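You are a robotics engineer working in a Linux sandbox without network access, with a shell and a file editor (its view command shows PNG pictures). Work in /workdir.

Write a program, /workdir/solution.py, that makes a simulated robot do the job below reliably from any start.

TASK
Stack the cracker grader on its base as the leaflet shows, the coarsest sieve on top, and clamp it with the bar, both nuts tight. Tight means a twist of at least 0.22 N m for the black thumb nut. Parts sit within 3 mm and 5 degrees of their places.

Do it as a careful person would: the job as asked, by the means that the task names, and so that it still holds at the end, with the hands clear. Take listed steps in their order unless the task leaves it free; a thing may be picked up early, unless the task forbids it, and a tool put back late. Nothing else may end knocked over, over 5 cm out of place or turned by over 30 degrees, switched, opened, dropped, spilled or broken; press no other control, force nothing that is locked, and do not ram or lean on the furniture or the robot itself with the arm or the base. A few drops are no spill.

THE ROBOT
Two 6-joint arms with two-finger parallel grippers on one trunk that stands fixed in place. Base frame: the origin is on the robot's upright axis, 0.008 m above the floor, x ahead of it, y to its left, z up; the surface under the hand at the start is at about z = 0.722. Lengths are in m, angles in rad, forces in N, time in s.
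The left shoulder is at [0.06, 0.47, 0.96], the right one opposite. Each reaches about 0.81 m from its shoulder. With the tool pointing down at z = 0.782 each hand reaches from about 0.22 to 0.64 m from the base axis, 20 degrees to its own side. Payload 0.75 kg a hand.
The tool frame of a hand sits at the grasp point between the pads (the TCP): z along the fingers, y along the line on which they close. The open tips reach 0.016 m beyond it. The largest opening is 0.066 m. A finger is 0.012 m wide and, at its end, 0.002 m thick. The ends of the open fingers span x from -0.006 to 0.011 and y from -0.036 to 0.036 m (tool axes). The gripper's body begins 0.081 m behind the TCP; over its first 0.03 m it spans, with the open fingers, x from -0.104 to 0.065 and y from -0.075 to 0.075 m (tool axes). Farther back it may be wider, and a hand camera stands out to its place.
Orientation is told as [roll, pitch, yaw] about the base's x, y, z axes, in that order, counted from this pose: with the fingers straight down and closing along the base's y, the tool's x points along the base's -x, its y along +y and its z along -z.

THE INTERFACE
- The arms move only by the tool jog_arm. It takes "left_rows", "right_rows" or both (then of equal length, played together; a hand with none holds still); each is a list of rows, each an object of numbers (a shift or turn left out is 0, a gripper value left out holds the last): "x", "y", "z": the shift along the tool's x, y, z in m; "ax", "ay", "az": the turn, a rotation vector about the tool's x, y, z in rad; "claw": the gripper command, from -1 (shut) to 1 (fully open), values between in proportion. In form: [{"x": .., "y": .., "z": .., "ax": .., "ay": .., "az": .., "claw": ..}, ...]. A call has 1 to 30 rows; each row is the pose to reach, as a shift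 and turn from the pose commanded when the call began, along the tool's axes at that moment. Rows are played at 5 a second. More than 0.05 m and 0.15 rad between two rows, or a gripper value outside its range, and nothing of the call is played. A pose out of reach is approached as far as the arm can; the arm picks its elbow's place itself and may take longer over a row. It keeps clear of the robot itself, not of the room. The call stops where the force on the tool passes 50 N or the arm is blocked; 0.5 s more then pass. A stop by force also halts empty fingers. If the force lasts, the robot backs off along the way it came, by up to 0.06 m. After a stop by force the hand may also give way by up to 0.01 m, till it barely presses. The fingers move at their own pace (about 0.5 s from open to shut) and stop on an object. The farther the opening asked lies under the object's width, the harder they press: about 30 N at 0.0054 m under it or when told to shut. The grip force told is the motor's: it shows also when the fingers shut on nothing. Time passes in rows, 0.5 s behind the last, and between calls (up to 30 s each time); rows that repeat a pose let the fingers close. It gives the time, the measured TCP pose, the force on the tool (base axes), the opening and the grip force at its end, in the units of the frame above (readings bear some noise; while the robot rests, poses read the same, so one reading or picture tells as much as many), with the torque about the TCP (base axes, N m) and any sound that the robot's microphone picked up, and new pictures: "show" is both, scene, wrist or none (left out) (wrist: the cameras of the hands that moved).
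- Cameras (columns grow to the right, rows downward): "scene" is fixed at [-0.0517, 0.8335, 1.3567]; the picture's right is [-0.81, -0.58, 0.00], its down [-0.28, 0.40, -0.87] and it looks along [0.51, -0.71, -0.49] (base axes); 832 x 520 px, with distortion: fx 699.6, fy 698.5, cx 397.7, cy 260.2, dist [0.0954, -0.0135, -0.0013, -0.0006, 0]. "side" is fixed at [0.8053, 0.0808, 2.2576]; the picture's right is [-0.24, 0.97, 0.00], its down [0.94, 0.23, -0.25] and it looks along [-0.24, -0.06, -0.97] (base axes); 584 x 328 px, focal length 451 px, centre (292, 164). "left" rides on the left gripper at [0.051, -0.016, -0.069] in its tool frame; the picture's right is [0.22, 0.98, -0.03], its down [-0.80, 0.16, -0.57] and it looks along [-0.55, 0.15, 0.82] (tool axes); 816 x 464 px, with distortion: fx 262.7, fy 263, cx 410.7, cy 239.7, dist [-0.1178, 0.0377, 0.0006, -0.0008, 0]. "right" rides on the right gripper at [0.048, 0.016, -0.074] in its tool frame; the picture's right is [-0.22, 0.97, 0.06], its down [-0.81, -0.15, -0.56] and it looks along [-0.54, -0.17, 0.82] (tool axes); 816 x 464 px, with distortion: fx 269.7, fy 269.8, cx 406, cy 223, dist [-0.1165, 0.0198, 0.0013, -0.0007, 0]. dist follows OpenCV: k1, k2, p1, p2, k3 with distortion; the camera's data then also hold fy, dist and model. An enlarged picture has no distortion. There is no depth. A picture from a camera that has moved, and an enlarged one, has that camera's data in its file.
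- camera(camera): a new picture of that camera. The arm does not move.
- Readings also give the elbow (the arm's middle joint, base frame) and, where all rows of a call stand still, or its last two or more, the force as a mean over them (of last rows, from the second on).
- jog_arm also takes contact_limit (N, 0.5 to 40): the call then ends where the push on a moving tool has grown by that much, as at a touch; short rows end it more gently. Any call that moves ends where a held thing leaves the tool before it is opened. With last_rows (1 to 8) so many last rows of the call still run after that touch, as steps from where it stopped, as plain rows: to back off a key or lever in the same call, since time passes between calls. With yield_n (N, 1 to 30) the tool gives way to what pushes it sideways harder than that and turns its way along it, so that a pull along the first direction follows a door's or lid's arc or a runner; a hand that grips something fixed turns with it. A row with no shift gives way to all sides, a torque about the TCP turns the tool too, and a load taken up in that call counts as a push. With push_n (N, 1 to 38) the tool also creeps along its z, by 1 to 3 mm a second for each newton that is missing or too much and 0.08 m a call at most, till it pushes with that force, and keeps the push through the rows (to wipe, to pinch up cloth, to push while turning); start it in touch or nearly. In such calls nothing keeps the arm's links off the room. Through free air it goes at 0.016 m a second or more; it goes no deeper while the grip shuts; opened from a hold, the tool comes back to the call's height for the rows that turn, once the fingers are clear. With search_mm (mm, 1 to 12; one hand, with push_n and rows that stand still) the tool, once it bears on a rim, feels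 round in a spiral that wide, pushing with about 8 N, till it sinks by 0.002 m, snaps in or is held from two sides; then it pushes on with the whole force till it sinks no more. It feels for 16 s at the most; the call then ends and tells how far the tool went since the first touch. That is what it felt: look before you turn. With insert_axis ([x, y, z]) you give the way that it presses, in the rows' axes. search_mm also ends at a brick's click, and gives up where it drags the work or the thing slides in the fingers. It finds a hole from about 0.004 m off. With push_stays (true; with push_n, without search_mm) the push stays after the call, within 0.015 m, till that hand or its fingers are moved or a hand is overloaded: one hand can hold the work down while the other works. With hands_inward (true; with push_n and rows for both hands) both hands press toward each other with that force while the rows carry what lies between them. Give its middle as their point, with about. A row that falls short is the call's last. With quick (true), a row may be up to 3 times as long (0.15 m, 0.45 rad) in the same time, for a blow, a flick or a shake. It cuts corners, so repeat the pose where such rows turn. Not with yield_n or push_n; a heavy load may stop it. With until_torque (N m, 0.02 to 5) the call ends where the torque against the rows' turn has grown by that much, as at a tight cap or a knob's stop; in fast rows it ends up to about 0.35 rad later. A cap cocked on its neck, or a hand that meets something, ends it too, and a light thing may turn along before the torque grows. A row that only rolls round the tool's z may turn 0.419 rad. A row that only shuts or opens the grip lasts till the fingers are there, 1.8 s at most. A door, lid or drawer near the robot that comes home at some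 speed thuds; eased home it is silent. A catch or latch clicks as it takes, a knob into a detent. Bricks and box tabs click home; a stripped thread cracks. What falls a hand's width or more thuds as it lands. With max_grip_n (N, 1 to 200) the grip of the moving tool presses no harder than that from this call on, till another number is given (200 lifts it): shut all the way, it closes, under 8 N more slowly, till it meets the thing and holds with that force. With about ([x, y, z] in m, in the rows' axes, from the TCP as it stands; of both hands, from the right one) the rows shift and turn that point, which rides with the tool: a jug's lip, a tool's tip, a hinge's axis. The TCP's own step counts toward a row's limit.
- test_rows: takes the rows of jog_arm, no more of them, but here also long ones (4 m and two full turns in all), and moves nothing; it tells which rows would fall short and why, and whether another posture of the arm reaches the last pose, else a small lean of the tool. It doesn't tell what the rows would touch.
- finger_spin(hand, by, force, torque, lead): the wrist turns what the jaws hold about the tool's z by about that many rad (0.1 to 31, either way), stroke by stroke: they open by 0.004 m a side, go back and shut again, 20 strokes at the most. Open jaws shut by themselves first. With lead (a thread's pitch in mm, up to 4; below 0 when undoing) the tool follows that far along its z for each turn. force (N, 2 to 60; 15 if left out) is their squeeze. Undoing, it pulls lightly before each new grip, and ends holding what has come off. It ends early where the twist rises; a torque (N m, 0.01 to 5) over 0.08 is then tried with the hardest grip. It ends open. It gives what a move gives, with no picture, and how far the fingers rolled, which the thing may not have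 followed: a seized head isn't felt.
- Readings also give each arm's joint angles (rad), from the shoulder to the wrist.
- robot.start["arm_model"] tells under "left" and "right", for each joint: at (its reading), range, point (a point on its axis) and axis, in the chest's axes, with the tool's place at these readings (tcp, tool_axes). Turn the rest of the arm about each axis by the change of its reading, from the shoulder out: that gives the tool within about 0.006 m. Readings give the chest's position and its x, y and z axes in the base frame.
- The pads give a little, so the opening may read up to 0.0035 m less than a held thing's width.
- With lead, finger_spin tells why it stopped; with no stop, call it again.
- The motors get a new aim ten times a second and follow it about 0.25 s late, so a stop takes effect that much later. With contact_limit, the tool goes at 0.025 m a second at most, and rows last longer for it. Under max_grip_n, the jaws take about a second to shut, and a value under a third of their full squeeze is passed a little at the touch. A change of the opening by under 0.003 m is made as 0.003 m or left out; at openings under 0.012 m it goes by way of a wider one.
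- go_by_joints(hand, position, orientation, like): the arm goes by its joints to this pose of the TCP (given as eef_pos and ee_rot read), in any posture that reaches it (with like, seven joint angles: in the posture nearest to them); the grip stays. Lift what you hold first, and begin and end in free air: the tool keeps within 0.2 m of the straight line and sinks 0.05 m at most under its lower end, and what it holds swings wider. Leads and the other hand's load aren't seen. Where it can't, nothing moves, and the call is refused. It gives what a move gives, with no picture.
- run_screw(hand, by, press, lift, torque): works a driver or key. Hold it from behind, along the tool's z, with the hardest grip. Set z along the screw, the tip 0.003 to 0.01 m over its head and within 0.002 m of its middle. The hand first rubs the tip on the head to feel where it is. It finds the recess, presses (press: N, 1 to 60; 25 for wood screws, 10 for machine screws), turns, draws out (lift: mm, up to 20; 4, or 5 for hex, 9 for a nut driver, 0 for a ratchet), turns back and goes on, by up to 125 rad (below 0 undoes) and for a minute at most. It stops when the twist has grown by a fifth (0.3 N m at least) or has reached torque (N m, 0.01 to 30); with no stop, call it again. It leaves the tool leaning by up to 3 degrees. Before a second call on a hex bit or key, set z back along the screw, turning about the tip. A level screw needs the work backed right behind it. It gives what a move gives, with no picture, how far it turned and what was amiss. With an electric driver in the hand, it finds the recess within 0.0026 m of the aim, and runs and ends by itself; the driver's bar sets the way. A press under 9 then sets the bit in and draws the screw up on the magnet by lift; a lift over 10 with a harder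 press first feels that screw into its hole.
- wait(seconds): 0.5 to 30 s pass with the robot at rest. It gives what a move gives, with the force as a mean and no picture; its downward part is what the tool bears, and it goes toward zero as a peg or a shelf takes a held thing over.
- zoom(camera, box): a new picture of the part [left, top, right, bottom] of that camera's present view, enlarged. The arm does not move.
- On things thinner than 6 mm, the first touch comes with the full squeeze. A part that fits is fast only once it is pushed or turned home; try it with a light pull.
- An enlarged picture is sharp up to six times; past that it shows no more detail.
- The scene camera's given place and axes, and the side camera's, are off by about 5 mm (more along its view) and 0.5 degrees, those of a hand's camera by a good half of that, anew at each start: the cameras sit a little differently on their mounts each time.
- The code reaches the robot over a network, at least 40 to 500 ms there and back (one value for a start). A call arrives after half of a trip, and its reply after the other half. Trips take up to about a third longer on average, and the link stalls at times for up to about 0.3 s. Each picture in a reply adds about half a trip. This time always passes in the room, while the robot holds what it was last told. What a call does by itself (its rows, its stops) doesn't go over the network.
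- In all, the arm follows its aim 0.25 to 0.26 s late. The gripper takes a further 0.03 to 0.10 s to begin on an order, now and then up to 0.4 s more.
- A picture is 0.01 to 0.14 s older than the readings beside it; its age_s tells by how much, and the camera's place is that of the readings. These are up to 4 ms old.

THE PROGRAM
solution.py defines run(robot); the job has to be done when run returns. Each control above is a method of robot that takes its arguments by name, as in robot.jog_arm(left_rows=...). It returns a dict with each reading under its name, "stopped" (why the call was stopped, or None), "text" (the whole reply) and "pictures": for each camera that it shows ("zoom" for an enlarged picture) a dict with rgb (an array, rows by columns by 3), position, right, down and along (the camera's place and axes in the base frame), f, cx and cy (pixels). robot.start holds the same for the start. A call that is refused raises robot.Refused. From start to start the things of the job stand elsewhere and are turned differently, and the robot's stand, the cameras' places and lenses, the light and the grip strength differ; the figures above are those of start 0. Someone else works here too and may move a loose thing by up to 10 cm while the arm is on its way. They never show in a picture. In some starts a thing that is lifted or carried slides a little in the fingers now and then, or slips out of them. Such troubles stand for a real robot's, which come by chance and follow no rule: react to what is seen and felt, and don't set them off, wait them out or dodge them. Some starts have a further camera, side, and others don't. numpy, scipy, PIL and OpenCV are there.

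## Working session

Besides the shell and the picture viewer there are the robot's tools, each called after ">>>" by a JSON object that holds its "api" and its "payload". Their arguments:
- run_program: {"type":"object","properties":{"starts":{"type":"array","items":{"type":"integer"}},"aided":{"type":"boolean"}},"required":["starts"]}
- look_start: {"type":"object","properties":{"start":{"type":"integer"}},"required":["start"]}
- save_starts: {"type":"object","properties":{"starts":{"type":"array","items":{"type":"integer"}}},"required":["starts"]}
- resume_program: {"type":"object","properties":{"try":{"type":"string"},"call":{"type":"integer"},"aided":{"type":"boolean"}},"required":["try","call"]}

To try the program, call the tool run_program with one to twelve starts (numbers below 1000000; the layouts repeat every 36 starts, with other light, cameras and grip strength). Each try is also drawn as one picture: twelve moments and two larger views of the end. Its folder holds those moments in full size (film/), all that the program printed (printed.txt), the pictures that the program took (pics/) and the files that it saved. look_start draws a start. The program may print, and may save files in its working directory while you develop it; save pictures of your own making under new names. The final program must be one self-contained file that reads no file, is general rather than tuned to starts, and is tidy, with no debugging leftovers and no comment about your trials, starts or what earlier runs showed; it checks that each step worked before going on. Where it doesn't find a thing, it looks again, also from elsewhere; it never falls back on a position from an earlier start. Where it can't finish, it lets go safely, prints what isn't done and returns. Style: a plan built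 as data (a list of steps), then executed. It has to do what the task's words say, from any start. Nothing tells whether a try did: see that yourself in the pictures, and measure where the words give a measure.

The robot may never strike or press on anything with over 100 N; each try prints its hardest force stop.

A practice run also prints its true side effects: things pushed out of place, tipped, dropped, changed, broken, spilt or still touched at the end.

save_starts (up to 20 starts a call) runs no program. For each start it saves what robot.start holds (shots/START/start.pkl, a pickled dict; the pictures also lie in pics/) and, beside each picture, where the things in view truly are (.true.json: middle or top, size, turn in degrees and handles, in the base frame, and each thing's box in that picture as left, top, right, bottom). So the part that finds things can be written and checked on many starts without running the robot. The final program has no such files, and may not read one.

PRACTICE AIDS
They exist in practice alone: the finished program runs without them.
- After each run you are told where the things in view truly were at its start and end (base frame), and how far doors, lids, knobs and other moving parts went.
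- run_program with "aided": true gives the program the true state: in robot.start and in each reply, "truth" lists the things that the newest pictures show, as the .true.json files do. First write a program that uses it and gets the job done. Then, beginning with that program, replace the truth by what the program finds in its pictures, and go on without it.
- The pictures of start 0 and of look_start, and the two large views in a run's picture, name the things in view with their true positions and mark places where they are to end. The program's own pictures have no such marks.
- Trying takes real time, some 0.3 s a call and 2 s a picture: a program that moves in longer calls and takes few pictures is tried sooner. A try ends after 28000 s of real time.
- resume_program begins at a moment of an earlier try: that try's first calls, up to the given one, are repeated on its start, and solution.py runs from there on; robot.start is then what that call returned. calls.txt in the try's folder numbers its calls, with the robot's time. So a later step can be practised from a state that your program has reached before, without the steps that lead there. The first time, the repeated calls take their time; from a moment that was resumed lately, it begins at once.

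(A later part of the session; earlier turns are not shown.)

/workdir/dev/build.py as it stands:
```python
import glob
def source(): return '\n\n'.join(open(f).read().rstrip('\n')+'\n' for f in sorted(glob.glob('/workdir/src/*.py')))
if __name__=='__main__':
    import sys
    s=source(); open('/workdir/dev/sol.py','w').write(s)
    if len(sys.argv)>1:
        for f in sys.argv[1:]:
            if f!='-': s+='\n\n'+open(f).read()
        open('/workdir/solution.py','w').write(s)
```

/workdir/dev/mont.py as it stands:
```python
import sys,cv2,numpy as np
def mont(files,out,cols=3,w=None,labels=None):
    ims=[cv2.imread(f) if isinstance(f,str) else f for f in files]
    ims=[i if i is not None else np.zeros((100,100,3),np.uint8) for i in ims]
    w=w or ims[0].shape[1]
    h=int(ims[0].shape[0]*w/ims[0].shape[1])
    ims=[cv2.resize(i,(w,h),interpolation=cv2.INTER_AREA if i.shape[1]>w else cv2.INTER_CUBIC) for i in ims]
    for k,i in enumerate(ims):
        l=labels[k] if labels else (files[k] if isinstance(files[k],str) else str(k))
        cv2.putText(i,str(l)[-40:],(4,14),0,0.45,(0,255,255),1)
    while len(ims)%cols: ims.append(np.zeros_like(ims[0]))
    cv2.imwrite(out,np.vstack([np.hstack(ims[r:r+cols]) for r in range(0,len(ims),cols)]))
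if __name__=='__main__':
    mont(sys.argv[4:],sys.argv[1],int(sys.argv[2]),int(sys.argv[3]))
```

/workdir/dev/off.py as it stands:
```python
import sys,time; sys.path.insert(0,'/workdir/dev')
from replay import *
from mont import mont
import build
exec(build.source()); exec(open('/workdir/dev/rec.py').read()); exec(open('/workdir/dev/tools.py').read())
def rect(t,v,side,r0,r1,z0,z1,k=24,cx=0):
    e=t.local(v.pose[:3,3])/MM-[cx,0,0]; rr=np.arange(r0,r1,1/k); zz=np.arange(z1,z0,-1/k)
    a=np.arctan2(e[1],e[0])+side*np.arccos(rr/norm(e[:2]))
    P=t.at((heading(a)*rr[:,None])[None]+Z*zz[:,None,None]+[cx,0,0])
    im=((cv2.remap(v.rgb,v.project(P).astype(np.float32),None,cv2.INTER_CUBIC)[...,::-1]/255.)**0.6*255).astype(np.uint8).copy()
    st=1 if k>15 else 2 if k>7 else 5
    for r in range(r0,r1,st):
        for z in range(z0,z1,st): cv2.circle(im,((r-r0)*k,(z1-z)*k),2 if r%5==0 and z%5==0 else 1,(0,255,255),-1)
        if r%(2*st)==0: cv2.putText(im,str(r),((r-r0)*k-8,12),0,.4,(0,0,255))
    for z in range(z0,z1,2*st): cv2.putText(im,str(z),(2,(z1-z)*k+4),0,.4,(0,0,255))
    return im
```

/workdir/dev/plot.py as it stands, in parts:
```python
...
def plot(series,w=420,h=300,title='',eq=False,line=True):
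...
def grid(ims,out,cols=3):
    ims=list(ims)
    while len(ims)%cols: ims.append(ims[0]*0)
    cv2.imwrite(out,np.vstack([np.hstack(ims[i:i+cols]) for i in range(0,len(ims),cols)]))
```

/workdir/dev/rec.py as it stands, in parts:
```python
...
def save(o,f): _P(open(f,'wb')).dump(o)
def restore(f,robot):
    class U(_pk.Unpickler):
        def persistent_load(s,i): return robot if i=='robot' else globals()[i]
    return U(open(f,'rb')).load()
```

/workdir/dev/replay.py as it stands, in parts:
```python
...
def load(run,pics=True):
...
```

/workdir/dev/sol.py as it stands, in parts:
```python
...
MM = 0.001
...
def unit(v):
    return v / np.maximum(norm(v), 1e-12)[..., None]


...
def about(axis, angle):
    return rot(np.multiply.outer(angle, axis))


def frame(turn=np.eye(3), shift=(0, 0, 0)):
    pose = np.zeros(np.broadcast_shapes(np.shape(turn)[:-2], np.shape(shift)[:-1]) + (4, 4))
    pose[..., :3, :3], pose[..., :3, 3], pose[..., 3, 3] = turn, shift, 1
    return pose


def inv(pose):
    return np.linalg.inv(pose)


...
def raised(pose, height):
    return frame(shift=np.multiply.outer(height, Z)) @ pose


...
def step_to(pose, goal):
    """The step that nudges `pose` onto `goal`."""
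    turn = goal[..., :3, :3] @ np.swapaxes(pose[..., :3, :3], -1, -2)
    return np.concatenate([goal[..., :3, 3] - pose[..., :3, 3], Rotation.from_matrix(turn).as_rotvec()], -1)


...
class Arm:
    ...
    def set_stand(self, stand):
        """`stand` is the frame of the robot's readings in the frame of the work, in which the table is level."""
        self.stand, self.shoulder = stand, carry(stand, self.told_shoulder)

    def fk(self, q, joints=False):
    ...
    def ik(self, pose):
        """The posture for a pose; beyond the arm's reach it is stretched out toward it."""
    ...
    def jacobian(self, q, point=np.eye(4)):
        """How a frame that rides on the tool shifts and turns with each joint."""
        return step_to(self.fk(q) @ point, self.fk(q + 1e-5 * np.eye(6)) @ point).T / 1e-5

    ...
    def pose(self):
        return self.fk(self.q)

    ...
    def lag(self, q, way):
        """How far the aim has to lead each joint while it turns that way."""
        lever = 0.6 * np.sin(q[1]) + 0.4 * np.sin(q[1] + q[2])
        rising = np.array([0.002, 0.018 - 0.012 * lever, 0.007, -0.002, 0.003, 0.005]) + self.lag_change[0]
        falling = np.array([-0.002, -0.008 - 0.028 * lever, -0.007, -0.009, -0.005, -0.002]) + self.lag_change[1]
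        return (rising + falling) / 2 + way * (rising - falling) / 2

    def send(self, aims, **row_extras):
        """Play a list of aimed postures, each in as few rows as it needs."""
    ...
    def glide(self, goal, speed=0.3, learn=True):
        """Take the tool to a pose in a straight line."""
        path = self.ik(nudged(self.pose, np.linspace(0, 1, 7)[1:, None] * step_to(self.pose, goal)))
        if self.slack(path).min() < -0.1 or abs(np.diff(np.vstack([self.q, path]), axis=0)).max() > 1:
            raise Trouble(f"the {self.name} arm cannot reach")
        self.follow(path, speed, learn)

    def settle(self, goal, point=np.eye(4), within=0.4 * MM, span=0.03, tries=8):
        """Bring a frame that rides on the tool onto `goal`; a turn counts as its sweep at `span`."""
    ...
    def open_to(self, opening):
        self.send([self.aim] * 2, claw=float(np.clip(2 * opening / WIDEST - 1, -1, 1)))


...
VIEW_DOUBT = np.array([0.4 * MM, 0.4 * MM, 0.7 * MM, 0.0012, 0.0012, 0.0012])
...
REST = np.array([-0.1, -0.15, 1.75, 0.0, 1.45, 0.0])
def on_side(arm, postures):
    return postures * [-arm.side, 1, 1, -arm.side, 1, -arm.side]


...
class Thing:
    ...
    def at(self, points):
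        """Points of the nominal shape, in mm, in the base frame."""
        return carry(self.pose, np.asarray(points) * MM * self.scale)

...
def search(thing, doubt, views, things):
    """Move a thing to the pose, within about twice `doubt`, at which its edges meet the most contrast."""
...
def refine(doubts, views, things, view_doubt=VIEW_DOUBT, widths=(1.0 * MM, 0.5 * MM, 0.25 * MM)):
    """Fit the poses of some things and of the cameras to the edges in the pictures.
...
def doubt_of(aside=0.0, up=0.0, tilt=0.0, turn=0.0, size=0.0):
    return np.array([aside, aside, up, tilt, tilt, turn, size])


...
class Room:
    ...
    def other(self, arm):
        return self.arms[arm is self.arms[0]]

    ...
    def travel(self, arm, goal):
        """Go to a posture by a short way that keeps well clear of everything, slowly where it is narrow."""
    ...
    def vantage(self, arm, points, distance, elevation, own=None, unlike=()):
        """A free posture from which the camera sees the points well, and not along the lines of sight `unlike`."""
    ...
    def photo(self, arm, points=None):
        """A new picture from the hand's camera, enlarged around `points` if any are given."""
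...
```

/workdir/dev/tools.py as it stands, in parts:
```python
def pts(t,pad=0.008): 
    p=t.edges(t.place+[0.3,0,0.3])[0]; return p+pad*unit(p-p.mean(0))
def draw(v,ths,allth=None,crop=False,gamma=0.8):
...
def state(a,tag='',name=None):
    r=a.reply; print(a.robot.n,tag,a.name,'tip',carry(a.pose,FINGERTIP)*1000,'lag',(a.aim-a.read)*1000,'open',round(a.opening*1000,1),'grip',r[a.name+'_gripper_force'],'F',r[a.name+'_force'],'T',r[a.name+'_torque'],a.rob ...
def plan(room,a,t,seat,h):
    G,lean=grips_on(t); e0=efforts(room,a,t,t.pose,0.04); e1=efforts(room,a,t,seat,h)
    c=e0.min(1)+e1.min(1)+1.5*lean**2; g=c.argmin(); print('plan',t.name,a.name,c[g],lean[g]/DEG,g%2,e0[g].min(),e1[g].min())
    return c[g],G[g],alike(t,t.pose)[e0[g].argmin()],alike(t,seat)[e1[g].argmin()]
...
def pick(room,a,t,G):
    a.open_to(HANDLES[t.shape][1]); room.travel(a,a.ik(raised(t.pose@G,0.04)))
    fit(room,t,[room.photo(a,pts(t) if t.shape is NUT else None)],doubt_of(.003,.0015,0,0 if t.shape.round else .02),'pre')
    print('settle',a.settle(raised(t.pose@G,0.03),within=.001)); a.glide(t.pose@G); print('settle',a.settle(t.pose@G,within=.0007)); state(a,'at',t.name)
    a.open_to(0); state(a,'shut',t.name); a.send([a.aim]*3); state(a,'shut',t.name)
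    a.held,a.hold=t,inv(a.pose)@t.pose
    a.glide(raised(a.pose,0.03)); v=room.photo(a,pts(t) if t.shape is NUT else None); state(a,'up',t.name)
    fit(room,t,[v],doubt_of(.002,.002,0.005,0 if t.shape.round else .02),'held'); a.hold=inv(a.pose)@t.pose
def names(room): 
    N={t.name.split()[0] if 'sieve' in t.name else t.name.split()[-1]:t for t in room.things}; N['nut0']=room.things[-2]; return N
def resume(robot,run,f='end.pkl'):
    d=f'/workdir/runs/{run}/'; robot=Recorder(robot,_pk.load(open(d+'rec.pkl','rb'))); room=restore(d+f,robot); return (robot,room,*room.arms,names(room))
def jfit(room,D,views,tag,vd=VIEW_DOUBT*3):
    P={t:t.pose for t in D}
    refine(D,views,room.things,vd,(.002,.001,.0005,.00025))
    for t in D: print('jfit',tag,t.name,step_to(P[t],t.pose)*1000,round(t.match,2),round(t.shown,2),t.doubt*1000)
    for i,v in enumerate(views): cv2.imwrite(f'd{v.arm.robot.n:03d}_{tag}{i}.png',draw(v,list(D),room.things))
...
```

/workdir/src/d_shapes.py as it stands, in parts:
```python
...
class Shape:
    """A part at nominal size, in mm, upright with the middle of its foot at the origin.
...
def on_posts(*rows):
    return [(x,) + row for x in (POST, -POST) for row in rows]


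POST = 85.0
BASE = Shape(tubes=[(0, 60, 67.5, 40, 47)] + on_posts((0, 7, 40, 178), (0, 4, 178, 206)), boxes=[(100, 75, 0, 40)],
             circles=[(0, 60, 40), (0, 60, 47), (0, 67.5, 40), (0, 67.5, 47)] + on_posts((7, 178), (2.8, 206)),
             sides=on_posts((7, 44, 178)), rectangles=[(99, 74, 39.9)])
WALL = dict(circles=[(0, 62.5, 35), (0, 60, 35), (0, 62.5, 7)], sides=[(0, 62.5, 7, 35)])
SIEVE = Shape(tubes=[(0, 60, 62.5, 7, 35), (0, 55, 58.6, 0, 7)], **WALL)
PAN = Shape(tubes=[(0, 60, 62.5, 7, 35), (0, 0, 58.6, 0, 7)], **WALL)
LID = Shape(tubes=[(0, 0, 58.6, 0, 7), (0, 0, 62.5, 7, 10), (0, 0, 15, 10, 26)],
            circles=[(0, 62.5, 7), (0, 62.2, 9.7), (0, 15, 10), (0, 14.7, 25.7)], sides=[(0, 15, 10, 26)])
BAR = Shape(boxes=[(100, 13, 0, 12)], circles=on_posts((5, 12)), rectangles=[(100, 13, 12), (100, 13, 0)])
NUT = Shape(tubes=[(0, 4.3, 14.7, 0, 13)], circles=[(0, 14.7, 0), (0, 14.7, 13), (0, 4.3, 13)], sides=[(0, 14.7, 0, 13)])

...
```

>>> {"api": "resume_program", "payload": {"try": "010_start0", "call": 72}}

```text
start 0: the program ran to its end; ended at 311 s after 241 calls; force stops 0; side effects: none; picture: runs/014_start0/film.png
truly, at the start (base frame, m): grader base middle [0.515, 0.011, 0.819], turned -88.0 degrees; crumb pan middle [0.645, 0.369, 0.746], turned 26.0 degrees; medium sieve middle [0.663, -0.345, 0.746], turned -64.0 degrees; fine sieve middle [0.576, -0.206, 0.746], turned 24.0 degrees; coarse sieve middle [0.446, 0.375, 0.746], turned -43.0 degrees; grader lid middle [0.492, 0.241, 0.742], turned 132.0 degrees; clamp bar middle [0.423, -0.293, 0.735], turned 115.0 degrees; black thumb nut middle [0.466, -0.213, 0.735], turned 38.0 degrees; black thumb nut middle [0.509, -0.338, 0.735], turned -80.0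 degrees; grader parts board middle [0.531, -0.286, 0.725], turned -79.0 degrees
truly, at the end (base frame, m): grader base middle [0.515, 0.011, 0.819], turned -88.0 degrees; crumb pan middle [0.645, 0.369, 0.746], turned 26.0 degrees; medium sieve middle [0.663, -0.345, 0.746], turned -64.0 degrees; fine sieve middle [0.576, -0.206, 0.746], turned 24.0 degrees; coarse sieve middle [0.446, 0.375, 0.746], turned -43.0 degrees; grader lid middle [0.492, 0.241, 0.742], turned 132.0 degrees; clamp bar middle [0.423, -0.293, 0.735], turned 115.0 degrees; black thumb nut middle [0.466, -0.213, 0.735], turned 38.0 degrees; black thumb nut middle [0.509, -0.338, 0.735], turned -80.0 degrees; grader parts board middle [0.544, 0.318, 0.725], turned -90.0 degrees; brown mailer left front ear middle [0.423, -0.58, 0.723], turned to -0.0 degrees (shut 90.0, open 0.0); brown mailer left inner wall middle [0.518, -0.531, 0.723], turned to 0.0 degrees (shut 90.0, open 0.0); brown mailer left wall top middle [0.514, -0.56, 0.723], turned to 0.0 degrees (shut 90.0, open 0.0); brown mailer left outer wall middle [0.51, -0.589, 0.723], turned to 0.0 degrees (shut 90.0, open 0.0); brown mailer front wall middle [0.406, -0.701, 0.723], turned to 0.0 degrees (shut 90.0, open 0.0); brown mailer middle [0.493, -0.713, 0.723], turned -98.0 degrees
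truly, parts that move: brown mailer left front ear turns from 90 (shut) to 0 (open) degrees: -0 at the start, -0 to -0 on the way, -0 at the end; brown mailer left inner wall turns from 90 (shut) to 0 (open) degrees: 0 at the start, 0 to 0 on the way, 0 at the end; brown mailer left wall top turns from 90 (shut) to 0 (open) degrees: 0 at the start, 0 to 0 on the way, 0 at the end; brown mailer left outer wall turns from 90 (shut) to 0 (open) degrees: 0 at the start, 0 to 0 on the way, 0 at the end; brown mailer front wall turns from 90 (shut) to 0 (open) degrees: 0 at the start, 0 to 0 on the way, 0 at the end
```

```bash
cd /workdir && cat runs/014*/log.txt | tail -3; cat > dev/t10.py <<'E'
import pickle,sys,glob; sys.path.insert(0,'dev')
from plot import *
D=pickle.load(open(glob.glob(f'runs/{sys.argv[1]}*/D.pkl')[0],'rb'))
grid([plot([(np.arange(len(d)),(d[:,1,k]-d[0,1,k])*1000) for k in range(6)]+[(np.arange(len(d)),(d[:,0,j]-d[0,1,j])*1000)],title=f'{m} {j}') for (m,j),d in D.items()],'dev/m1.png',4)
E
python3 dev/t10.py 014
```

```text
real time 112.9773759841919 cpu 0.673722466
```

View /workdir/dev/m1.png

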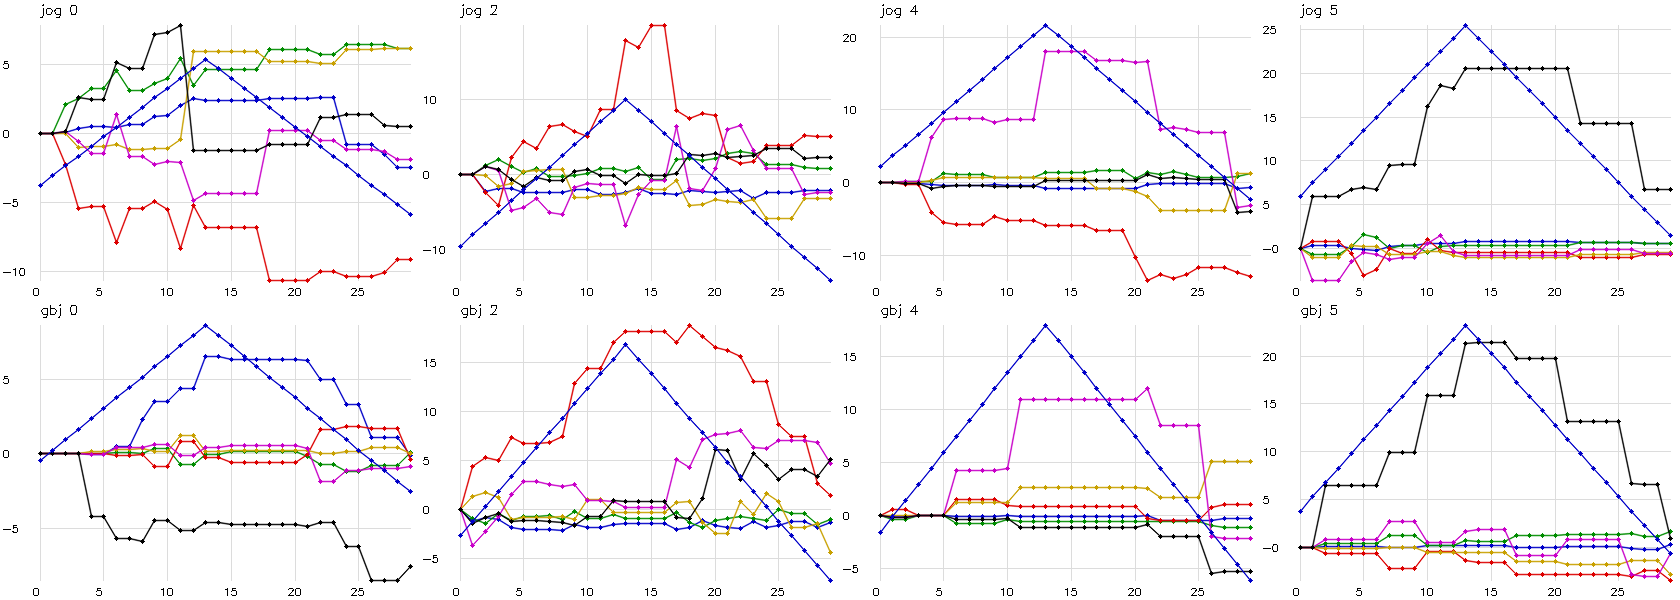

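```bash
cd /workdir && cat > dev/t10.py <<'E'
from off import *
import plot as pl
D=pickle.load(open(glob.glob(f'runs/{sys.argv[1]}*/D.pkl')[0],'rb')); a=restore('runs/010_start0/end.pkl',None).arms[0]
def P(q,q0): return (a.fk(q)[:,:3,3]-a.fk(q0)[:3,3])@about(Z,q0[0])*1000
pl.grid([pl.plot([(np.arange(len(d)),P(d[:,1],d[0,1])[:,k]) for k in range(3)]+[(np.arange(len(d)),P(d[:,0],d[0,0])[:,k]) for k in range(3)],title=f'{m} {j}',h=240) for (m,j),d in D.items()],'dev/m1.png',4)
st,c=load('014',False)
for n,k,r in c[1:20]: print(r['left_joint angles'],r['left_ee_rot'],r['left_torque'])
E
python3 dev/t10.py 014
```

```text
[0.522, 0.609, 0.0, 1.201, -0.239, 1.25, -0.209] [0.243, -0.023, -0.799] [0.09, 0.33, 0.11]
[0.522, 0.609, 0.0, 1.201, -0.239, 1.25, -0.209] [0.243, -0.023, -0.799] [0.11, 0.34, 0.14]
[0.522, 0.611, 0.0, 1.199, -0.239, 1.25, -0.209] [0.243, -0.023, -0.799] [0.13, 0.32, 0.14]
[0.522, 0.613, 0.0, 1.196, -0.239, 1.25, -0.211] [0.243, -0.026, -0.801] [-0.02, 0.11, 0.07]
[0.522, 0.613, 0.0, 1.196, -0.239, 1.25, -0.211] [0.243, -0.026, -0.801] [0.03, 0.14, 0.07]
[0.522, 0.613, 0.0, 1.196, -0.239, 1.25, -0.211] [0.243, -0.026, -0.801] [0.01, 0.14, 0.1]
[0.522, 0.613, 0.0, 1.196, -0.239, 1.25, -0.213] [0.243, -0.024, -0.803] [0.09, 0.35, 0.16]
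[0.522, 0.613, 0.0, 1.196, -0.239, 1.25, -0.213] [0.243, -0.026, -0.803] [0.12, 0.32, 0.16]
[0.522, 0.613, 0.0, 1.196, -0.239, 1.25, -0.213] [0.243, -0.026, -0.803] [0.14, 0.34, 0.17]
[0.522, 0.614, 0.0, 1.196, -0.239, 1.25, -0.215] [0.243, -0.025, -0.805] [0.09, 0.27, 0.11]
[0.52, 0.614, 0.0, 1.196, -0.239, 1.25, -0.215] [0.243, -0.025, -0.805] [0.09, 0.24, 0.11]
[0.52, 0.614, 0.0, 1.196, -0.239, 1.246, -0.215] [0.244, -0.026, -0.805] [0.1, 0.33, 0.11]
[0.52, 0.614, 0.0, 1.196, -0.246, 1.246, -0.206] [0.25, -0.028, -0.798] [-0.04, -0.04, -0.02]
[0.52, 0.614, 0.0, 1.194, -0.244, 1.246, -0.208] [0.25, -0.028, -0.798] [0.03, -0.13, 0.01]
[0.52, 0.614, 0.0, 1.194, -0.244, 1.246, -0.208] [0.25, -0.028, -0.798] [0.0, -0.13, 0.0]
[0.52, 0.614, 0.0, 1.194, -0.244, 1.246, -0.208] [0.25, -0.028, -0.798] [0.0, -0.12, -0.04]
[0.52, 0.614, 0.0, 1.194, -0.244, 1.246, -0.208] [0.25, -0.028, -0.798] [-0.01, -0.13, -0.01]
[0.52, 0.614, 0.0, 1.194, -0.244, 1.246, -0.208] [0.25, -0.028, -0.798] [-0.11, -0.31, -0.04]
[0.52, 0.614, 0.0, 1.192, -0.244, 1.248, -0.208] [0.249, -0.026, -0.797] [-0.14, -0.33, -0.08]
```

View /workdir/dev/m1.png

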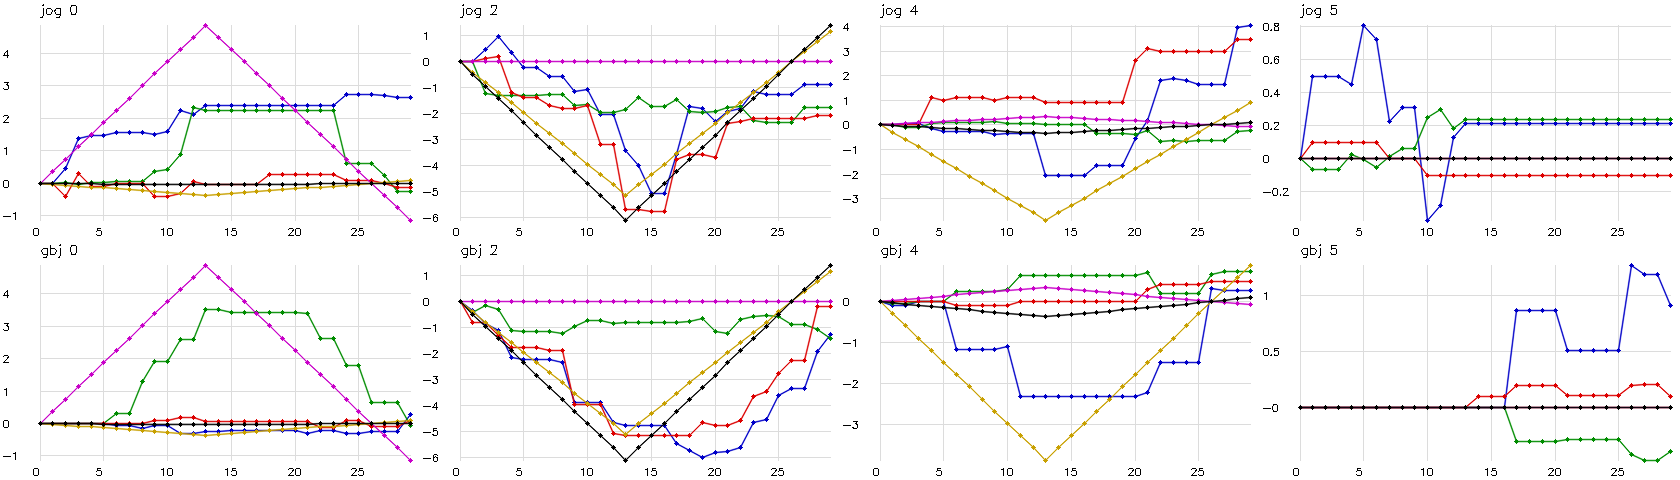

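```bash
cd /workdir && cat > dev/t10.py <<'E'
from off import *
import plot as pl
D=pickle.load(open(glob.glob(f'runs/014*/D.pkl')[0],'rb')); a=restore('runs/010_start0/end.pkl',None).arms[0]; a.set_stand(np.eye(4))
d=np.vstack(list(D.values())); st,c=load('014',False)
tau=np.array([-a.jacobian(q).T@np.r_[r['left_force'],r['left_torque']] for q,(n,k,r) in zip(d[:,1],c[1:])]); lag=d[:,0]-d[:,1]
Q=np.array([r['left_joint angles'] for n,k,r in c[1:]])[:,[0,1,3,4,5,6]]*[-1,1,1,-1,1,-1]; Q+=np.mean(d[:,1]-Q,0); lag=d[:,0]-Q
print((Q-d[:,1]).std(0)*1000)
ims=[pl.plot([(lag[:120,j]*1000,tau[:120,j]),(lag[120:,j]*1000,tau[120:,j])],line=False,title=str(j),w=300,h=240) for j in range(6)]
kp=[np.std(tau[:,j])/np.std(lag[:,j]) for j in range(6)];print(kp)
pl.grid(ims,'dev/m2.png',6)
pl.grid([cv2.imread('dev/m2.png')]+[pl.plot([(np.arange(240),lag[:,j]*1000),(np.arange(240),tau[:,j]/kp[j]*1000)],w=1800,h=170,title=str(j)) for j in (0,2,3,4)],'dev/m1.png',1)
E
python3 dev/t10.py 014
```

```text
[0.45 0.66 1.05 0.83 1.16 0.99]
[np.float64(432.5192285275871), np.float64(1009.8868836562663), np.float64(864.0349211064188), np.float64(150.7203750391226), np.float64(495.7496764540405), np.float64(10.759977203043482)]
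```

View /workdir/dev/m1.png

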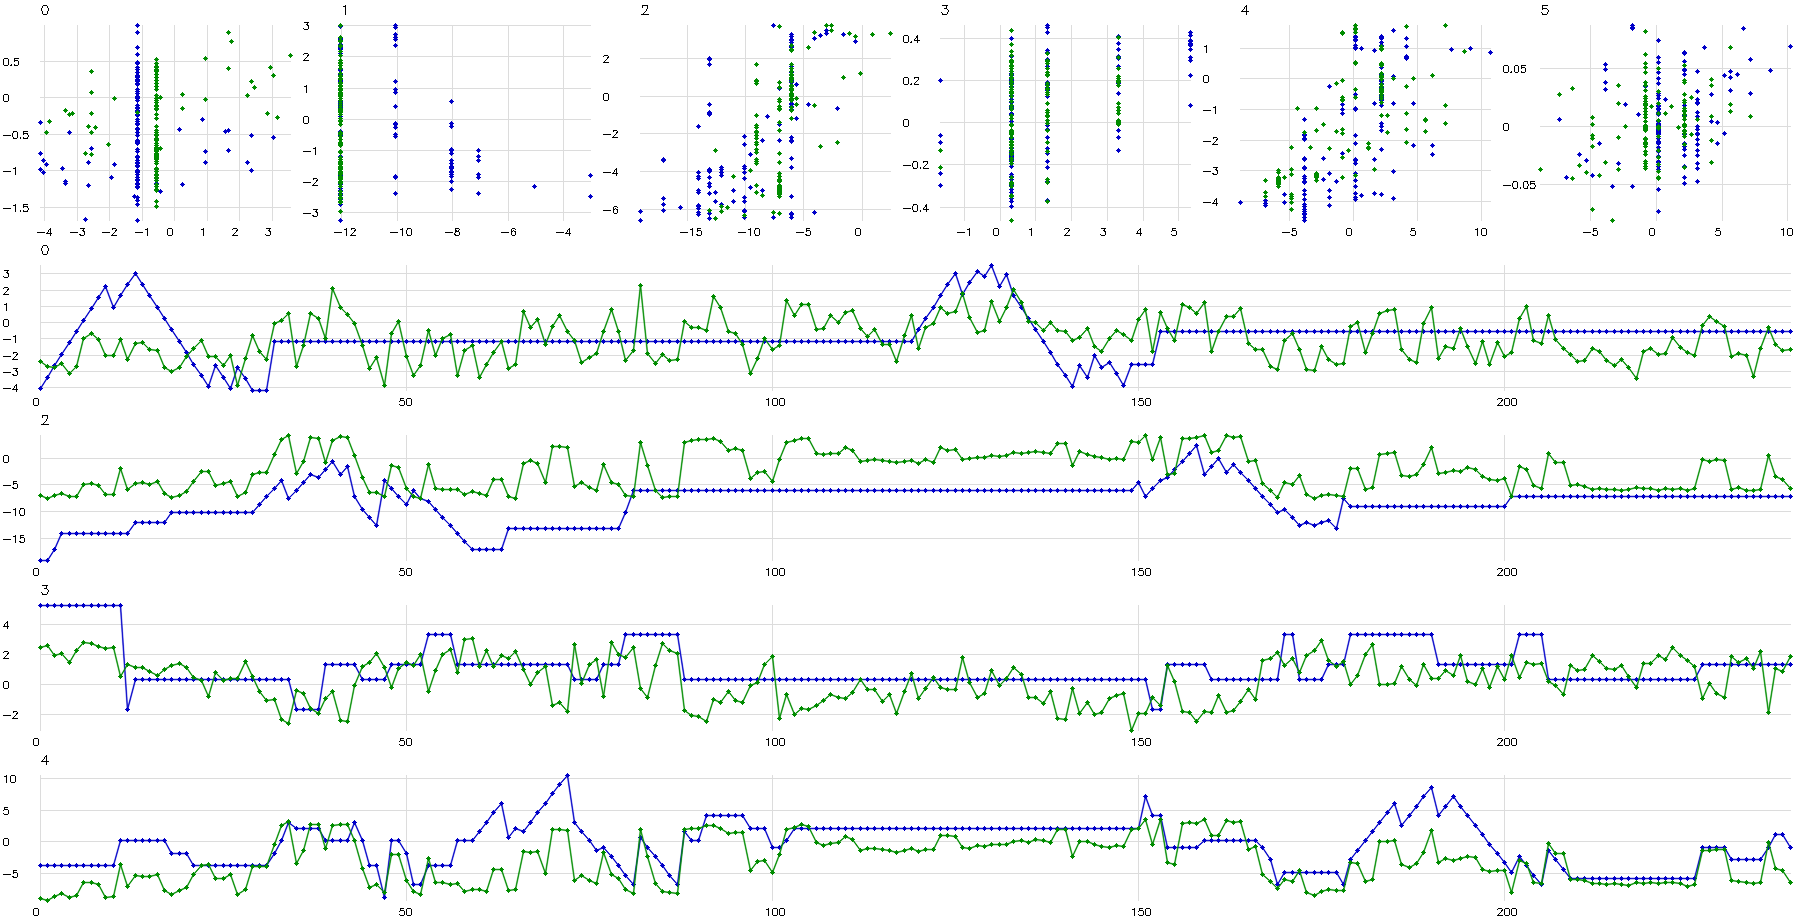

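```bash
cd /workdir && cat > dev/exp.py <<'E'
@harness
def run(robot):
    robot,room,L,R,N=resume(robot,'010_start0'); V={}
    def box(c,h=.006): return c+grid(*[(-h,h)]*3)
    def side(a,t,r,z,s,cx=0):
        d=unit(np.cross((a.pose@a.mount)[:3,3]-t.at([cx,0,0]),Z)); return room.photo(a,box(t.at([cx,0,z])-s*d*r*MM*t.scale))
    b=N['base']; a=L
    room.travel(a,room.vantage(a,b.at([[0,-70,50],[0,70,50]]),0.2,0.25,unlike=[Y]))
    V['base']=[room.photo(a,b.at(grid((-100,100),(-75,75),(0,60))))]+[side(a,b,64,50,s) for s in(1,-1)]+[room.photo(a)]
    room.travel(a,room.vantage(a,b.at([[-85,0,208]]),0.16,0.0,unlike=[Y]))
    V['post']=[room.photo(a,box(b.at([x,0,192]),.014)) for x in(-85,85)]+[room.photo(a)]
    t=N['lid']; room.travel(a,room.vantage(a,pts(t),0.2,0.2))
    V['lid']=[room.photo(a,pts(t,.02)),side(a,t,60,7,1),side(a,t,60,7,-1),room.photo(a,box(t.at([0,0,18]),.014))]
    t=N['coarse']; room.travel(a,room.vantage(a,pts(t),0.15,1.4))
    V['coarse']=[room.photo(a,pts(t,.02)),side(a,t,60,35,1),side(a,t,60,35,-1)]
    room.travel(a,room.vantage(a,b.at([[0,-70,50],[0,70,50]]),0.25,1.3))
    V['top']=[room.photo(a,b.at(grid((-100,100),(-75,75),(40,60))))]
    save(V,'views.pkl')
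E
python3 dev/build.py dev/rec.py dev/tools.py dev/exp.py
```

```text
(no output)
```

>>> {"api": "resume_program", "payload": {"try": "010_start0", "call": 72}}

```text
start 0: the program ran to its end; ended at 138 s after 21 calls; force stops 0; side effects: none; picture: runs/015_start0/film.png
truly, at the start (base frame, m): grader base middle [0.515, 0.011, 0.819], turned -88.0 degrees; crumb pan middle [0.645, 0.369, 0.746], turned 26.0 degrees; medium sieve middle [0.663, -0.345, 0.746], turned -64.0 degrees; fine sieve middle [0.576, -0.206, 0.746], turned 24.0 degrees; coarse sieve middle [0.446, 0.375, 0.746], turned -43.0 degrees; grader lid middle [0.492, 0.241, 0.742], turned 132.0 degrees; clamp bar middle [0.423, -0.293, 0.735], turned 115.0 degrees; black thumb nut middle [0.466, -0.213, 0.735], turned 38.0 degrees; black thumb nut middle [0.509, -0.338, 0.735], turned -80.0 degrees; grader parts board middle [0.531, -0.286, 0.725], turned -79.0 degrees
truly, at the end (base frame, m): grader base middle [0.515, 0.011, 0.819], turned -88.0 degrees; crumb pan middle [0.645, 0.369, 0.746], turned 26.0 degrees; medium sieve middle [0.663, -0.345, 0.746], turned -64.0 degrees; fine sieve middle [0.576, -0.206, 0.746], turned 24.0 degrees; coarse sieve middle [0.497, 0.373, 0.746], turned -43.0 degrees; grader lid middle [0.492, 0.241, 0.742], turned 132.0 degrees; clamp bar middle [0.423, -0.293, 0.735], turned 115.0 degrees; black thumb nut middle [0.466, -0.213, 0.735], turned 38.0 degrees; black thumb nut middle [0.509, -0.338, 0.735], turned -80.0 degrees; grader parts board middle [0.544, 0.318, 0.725], turned -90.0 degrees; brown mailer left front ear middle [0.423, -0.58, 0.723], turned to -0.0 degrees (shut 90.0, open 0.0); brown mailer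 left inner wall middle [0.518, -0.531, 0.723], turned to 0.0 degrees (shut 90.0, open 0.0); brown mailer left wall top middle [0.514, -0.56, 0.723], turned to 0.0 degrees (shut 90.0, open 0.0); brown mailer left outer wall middle [0.51, -0.589, 0.723], turned to 0.0 degrees (shut 90.0, open 0.0); brown mailer front wall middle [0.406, -0.701, 0.723], turned to 0.0 degrees (shut 90.0, open 0.0); grader leaflet middle [0.851, -0.074, 0.854], turned -84.0 degrees
truly, parts that move: brown mailer left front ear turns from 90 (shut) to 0 (open) degrees: -0 at the start, -0 to -0 on the way, -0 at the end; brown mailer left inner wall turns from 90 (shut) to 0 (open) degrees: 0 at the start, 0 to 0 on the way, 0 at the end; brown mailer left wall top turns from 90 (shut) to 0 (open) degrees: 0 at the start, 0 to 0 on the way, 0 at the end; brown mailer left outer wall turns from 90 (shut) to 0 (open) degrees: 0 at the start, 0 to 0 on the way, 0 at the end; brown mailer front wall turns from 90 (shut) to 0 (open) degrees: 0 at the start, 0 to 0 on the way, 0 at the end
```

```bash
cd /workdir && cat runs/015*/log.txt | tail -3; cat > dev/t8.py <<'E'
from off import *
V=restore('runs/015_start0/views.pkl',None); room=restore('runs/010_start0/end.pkl',None); N=names(room)
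for n in('lid','coarse'):
    t=N[n];p=t.pose; d=doubt_of(.002,.002); search(t,d,V[n],room.things); refine({t:d},V[n],room.things,VIEW_DOUBT*0); print(step_to(p,t.pose)*1000,t.scale)
b=N['base'];l=N['lid']
mont([draw(V['base'][0],[b]),draw(V['top'][0],[b]),draw(V['coarse'][0],[N['coarse']]),rect(b,V['base'][1],1,52,76,42,56),rect(b,V['base'][2],-1,52,76,42,56),rect(l,V['lid'][1],1,46,70,0,14),
 np.hstack([rect(b,V['post'][i],s,0,16,174,210,12,x) for i,x in((0,-85),(1,85)) for s in(1,-1)]),np.hstack([rect(l,V['lid'][3],s,0,22,6,30,16) for s in(1,-1)]),draw(V['coarse'][1],[N['coarse']])],'dev/m1.png',3,620)
E
python3 dev/t8.py
```

```text
real time 22.271188974380493 cpu 1.754272871
[-0.89  0.43 -0.96  0.    0.    0.  ] 0.9460431654676259
[0.14 1.04 1.82 0.   0.   0.  ] 0.9460431654676259
```

View /workdir/dev/m1.png

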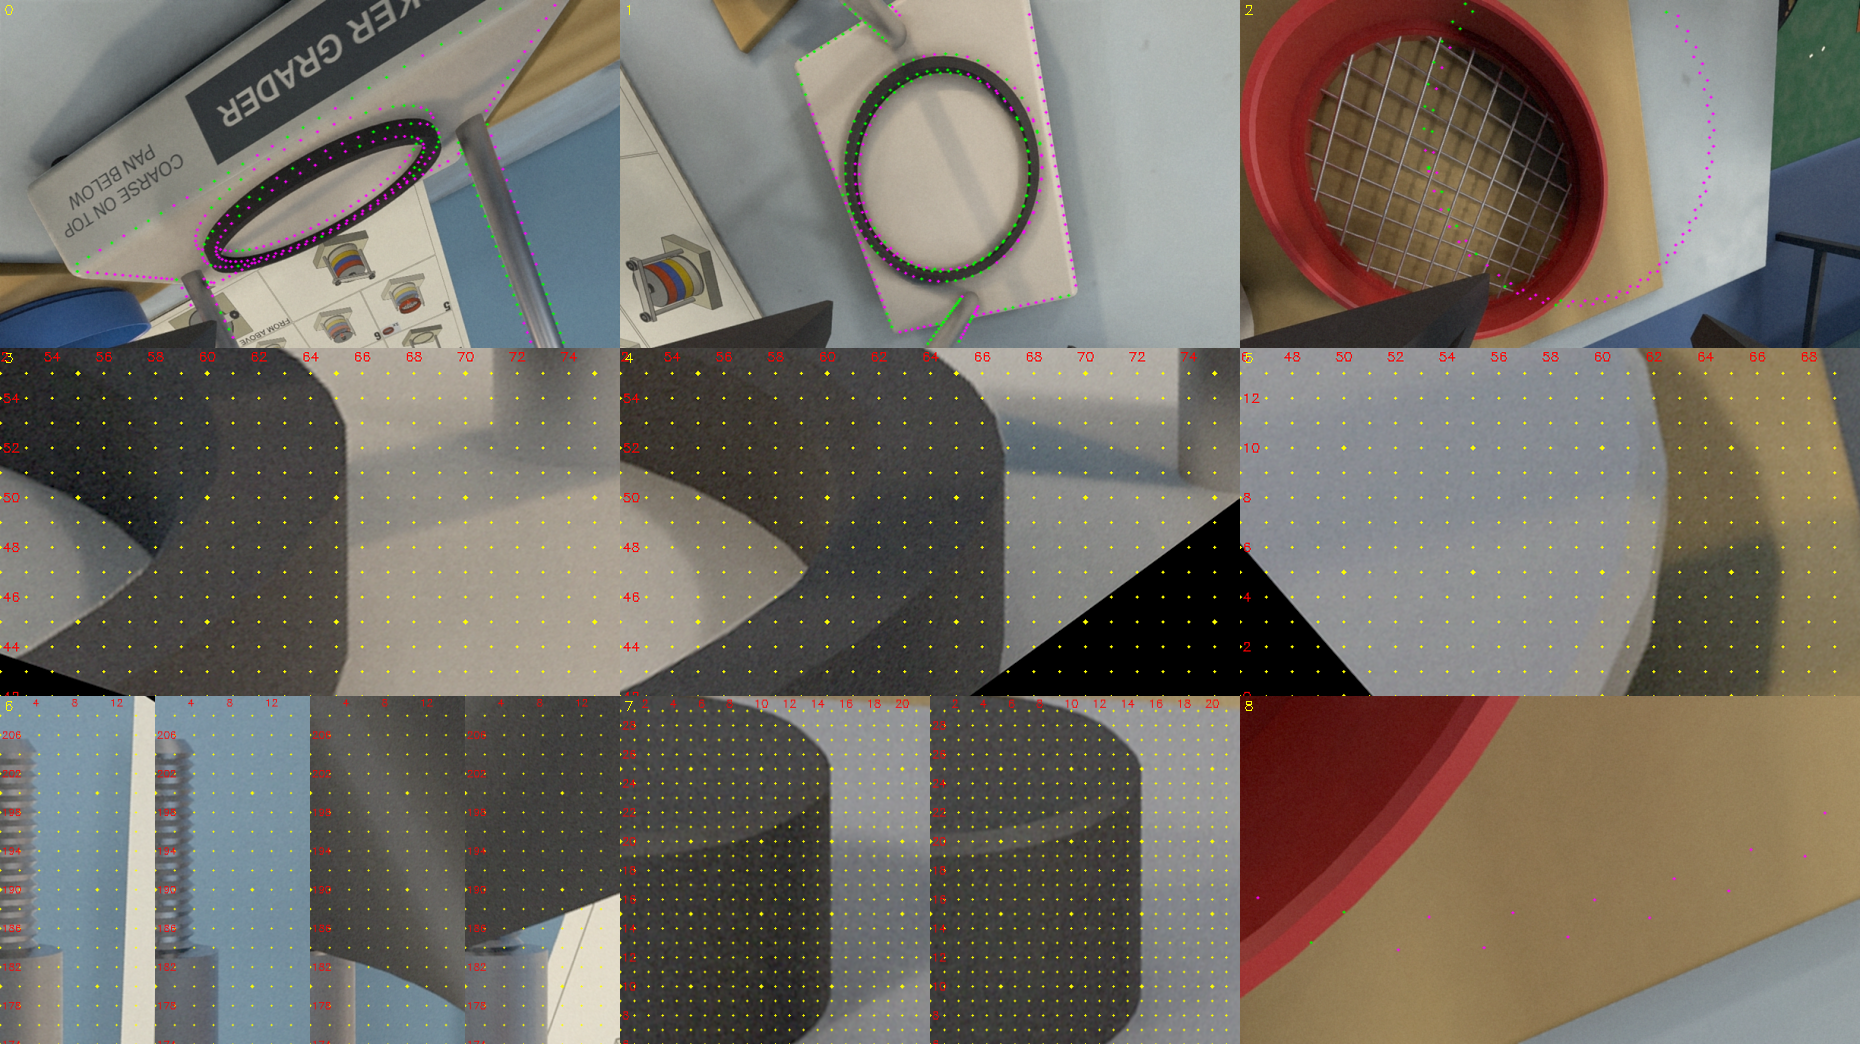

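```bash
cd /workdir && python3 - <<'E'
p='/workdir/src/d_shapes.py'; s=open(p).read()
a=s.index('POST = 85.0'); b=s.index('BAR = ')
s=s[:a]+'''POST = 85.0
BASE = Shape(tubes=[(0, 59.5, 66.2, 44, 51.3), (0, 61, 66.2, 44, 52.7)] + on_posts((0, 6.7, 44, 183.5), (0, 3.7, 183, 206)),
             boxes=[(100, 75, 0, 44)], sides=on_posts((6.7, 46, 183), (3.7, 184, 205)),
             circles=[(0, 59.5, 44), (0, 59.5, 51.3), (0, 66.2, 44), (0, 66.2, 52.7)] + on_posts((6.7, 183.5), (3, 205.9)))
WALL = [(0, 59.5, 62.5, 7, 33.6), (0, 61, 62.5, 7, 35)]
RIM = dict(circles=[(0, 62.5, 35), (0, 59.6, 33.7), (0, 62.5, 7)], sides=[(0, 62.5, 7, 35)])
SIEVE = Shape(tubes=WALL + [(0, 55, 58.6, 0, 7)], **RIM)
PAN = Shape(tubes=WALL + [(0, 0, 58.6, 0, 7)], **RIM)
LID = Shape(tubes=[(0, 0, 58.6, 0, 7), (0, 0, 62.5, 7, 9.9), (0, 0, 15, 9, 25.9)],
            circles=[(0, 62.5, 7), (0, 62.2, 9.7), (0, 15, 10), (0, 14.7, 25.7)], sides=[(0, 15, 10, 26)])
'''+s[b:]
open(p,'w').write(s)
E
cat > dev/exp.py <<'E'
def over(room,a,seat,h,under,el,d,P):
    t=a.held; o=room.other(a)
    room.travel(a,a.ik(raised(seat@inv(a.hold),h+0.02))); a.glide(raised(seat@inv(a.hold),h+0.006)); V=[]
    for k in range(2):
        room.travel(o,room.vantage(o,P,d,el,t,[v.pose[:3,3]-t.place for v in V])); V.append(room.photo(o,np.vstack([pts(t,.02),pts(t,.02)-.03*Z])))
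    a.send([a.aim]); state(a,'over',t.name)
    jfit(room,{t:doubt_of(.002,.002,0.02,0 if t.shape.round else .02),**{u:doubt_of(0 if u.shape is BASE else .001) for u in under}},V+[room.photo(a)],'over'); a.hold=inv(a.pose)@t.pose
    a.glide(raised(seat@inv(a.hold),h+0.002))
    print(a.settle(raised(seat,h+.0015),a.hold,span=min(.06,t.radius),within=.0006)); state(a,'over',t.name); print('miss',step_to(seat,t.pose)*1000)
@harness
def run(robot):
    robot,room,L,R,N=resume(robot,'013_start0'); b=N['base']; under=[b]
    for n,z in(('pan',45.7),('medium',73.7),('fine',101.7),('coarse',129.7),('lid',157.7)): N[n].pose=frame(shift=b.at([0,0,z])+[.002,.001,0]); under.append(N[n])
    t=N['bar']; seat=frame(b.pose[:3,:3],b.at([0,0,183.7])); a=R
    c,G,t.pose,seat=plan(room,a,t,seat,0.045)
    room.travel(L,on_side(L,REST))
    pick(room,a,t,G); over(room,a,seat,.0223*b.scale,under,0.6,.22,b.at([[85,0,200],[-85,0,200],[85,0,228],[-85,0,228]]))
    a.glide(raised(seat,.012)@inv(a.hold),learn=False); state(a,'in',t.name); print('miss',step_to(seat,t.pose)*1000)
    a.glide(raised(seat,-.002)@inv(a.hold),learn=False); state(a,'down',t.name); print('miss',step_to(seat,t.pose)*1000)
    a.held=None; t.pose=seat; a.open_to(.04); a.glide(raised(a.pose,.03)); state(a,'left',t.name)
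    jfit(room,{t:doubt_of(.001,.001,0.02,.01),**{u:doubt_of() for u in under}},[room.photo(L,pts(t,.02)),room.photo(a)],'after'); under.append(t);state(a,'left',t.name)
    save(room,f's{robot.n}.pkl')
    t=N['nut0']; seat=frame(b.pose[:3,:3],b.at([85,0,195.7]))
    c,G,t.pose,seat=plan(room,a,t,seat,0.03)
    pick(room,a,t,G); over(room,a,seat,.0103*b.scale,under,0.2,.16,b.at([[85,0,200],[85,0,208],[85,0,228]]))
    save(room,'end.pkl'); print(robot.n)
E
python3 dev/build.py dev/rec.py dev/tools.py dev/exp.py
cat > dev/lg <<'E'
#!/bin/bash
d=$(ls -d /workdir/runs/$1* | tail -1); grep -v -E "\[0. 0. 0. 0. 0. 0. 0.\]|^settle" $d/log.txt | sed -E 's/ +/ /g; s/\[ /[/g'; tail -1 $d/calls.txt
E
chmod +x dev/lg
```

```text
(no output)
```

>>> {"api": "resume_program", "payload": {"try": "013_start0", "call": 261, "aided": true}}

```text
start 0: the program ran to its end; ended at 527 s after 69 calls; force stops 0; side effects: grader nut0 is still touched; picture: runs/016_start0/film.png
truly, at the start (base frame, m): grader base middle [0.515, 0.011, 0.819], turned -88.0 degrees; crumb pan middle [0.645, 0.369, 0.746], turned 26.0 degrees; medium sieve middle [0.663, -0.345, 0.746], turned -64.0 degrees; fine sieve middle [0.576, -0.206, 0.746], turned 24.0 degrees; coarse sieve middle [0.446, 0.375, 0.746], turned -43.0 degrees; grader lid middle [0.492, 0.241, 0.742], turned 132.0 degrees; clamp bar middle [0.423, -0.293, 0.735], turned 115.0 degrees; black thumb nut middle [0.466, -0.213, 0.735], turned 38.0 degrees; black thumb nut middle [0.509, -0.338, 0.735], turned -80.0 degrees; grader parts board middle [0.531, -0.286, 0.725], turned -79.0 degrees
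truly, at the end (base frame, m): grader base middle [0.515, 0.011, 0.819], turned -88.0 degrees; crumb pan middle [0.516, 0.011, 0.781], turned -16.0 degrees; medium sieve middle [0.516, 0.011, 0.808], turned -17.0 degrees; fine sieve middle [0.517, 0.012, 0.834], turned 59.0 degrees; coarse sieve middle [0.517, 0.012, 0.861], turned 55.0 degrees; grader lid middle [0.518, 0.013, 0.883], turned 32.0 degrees; clamp bar middle [0.516, 0.012, 0.901], turned -88.0 degrees; black thumb nut middle [0.519, -0.068, 0.923], turned 112.0 degrees; black thumb nut middle [0.514, -0.337, 0.735], turned -81.0 degrees; grader parts board middle [0.539, -0.284, 0.725], turned -79.0 degrees; grader leaflet middle [0.851, -0.074, 0.854], turned -84.0 degrees; grader parts board middle [0.544, 0.318, 0.725], turned -90.0 degrees
truly, parts that move: brown mailer left inner wall turns from 90 (shut) to 0 (open) degrees: 0 at the start, 0 to 0 on the way, 0 at the end; brown mailer left wall top turns from 90 (shut) to 0 (open) degrees: 0 at the start, 0 to 0 on the way, 0 at the end; brown mailer left outer wall turns from 90 (shut) to 0 (open) degrees: 0 at the start, 0 to 0 on the way, 0 at the end; brown mailer left front ear turns from 90 (shut) to 0 (open) degrees: -0 at the start, -0 to -0 on the way, -0 at the end; brown mailer left back ear turns from 90 (shut) to 0 (open) degrees: 0 at the start, 0 to 0 on the way, 0 at the end; brown mailer left lid wing turns from 90 (shut) to 0 (open) degrees: 0 at the start, 0 to 0 on the way, 0 at the end; brown mailer back wall turns from 90 (shut) to 0 (open) degrees: -0 at the start, -0 to -0 on the way, -0 at the end; brown mailer front wall turns from 90 (shut) to 0 (open) degrees: 0 at the start, 0 to 0 on the way, 0 at the end
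```

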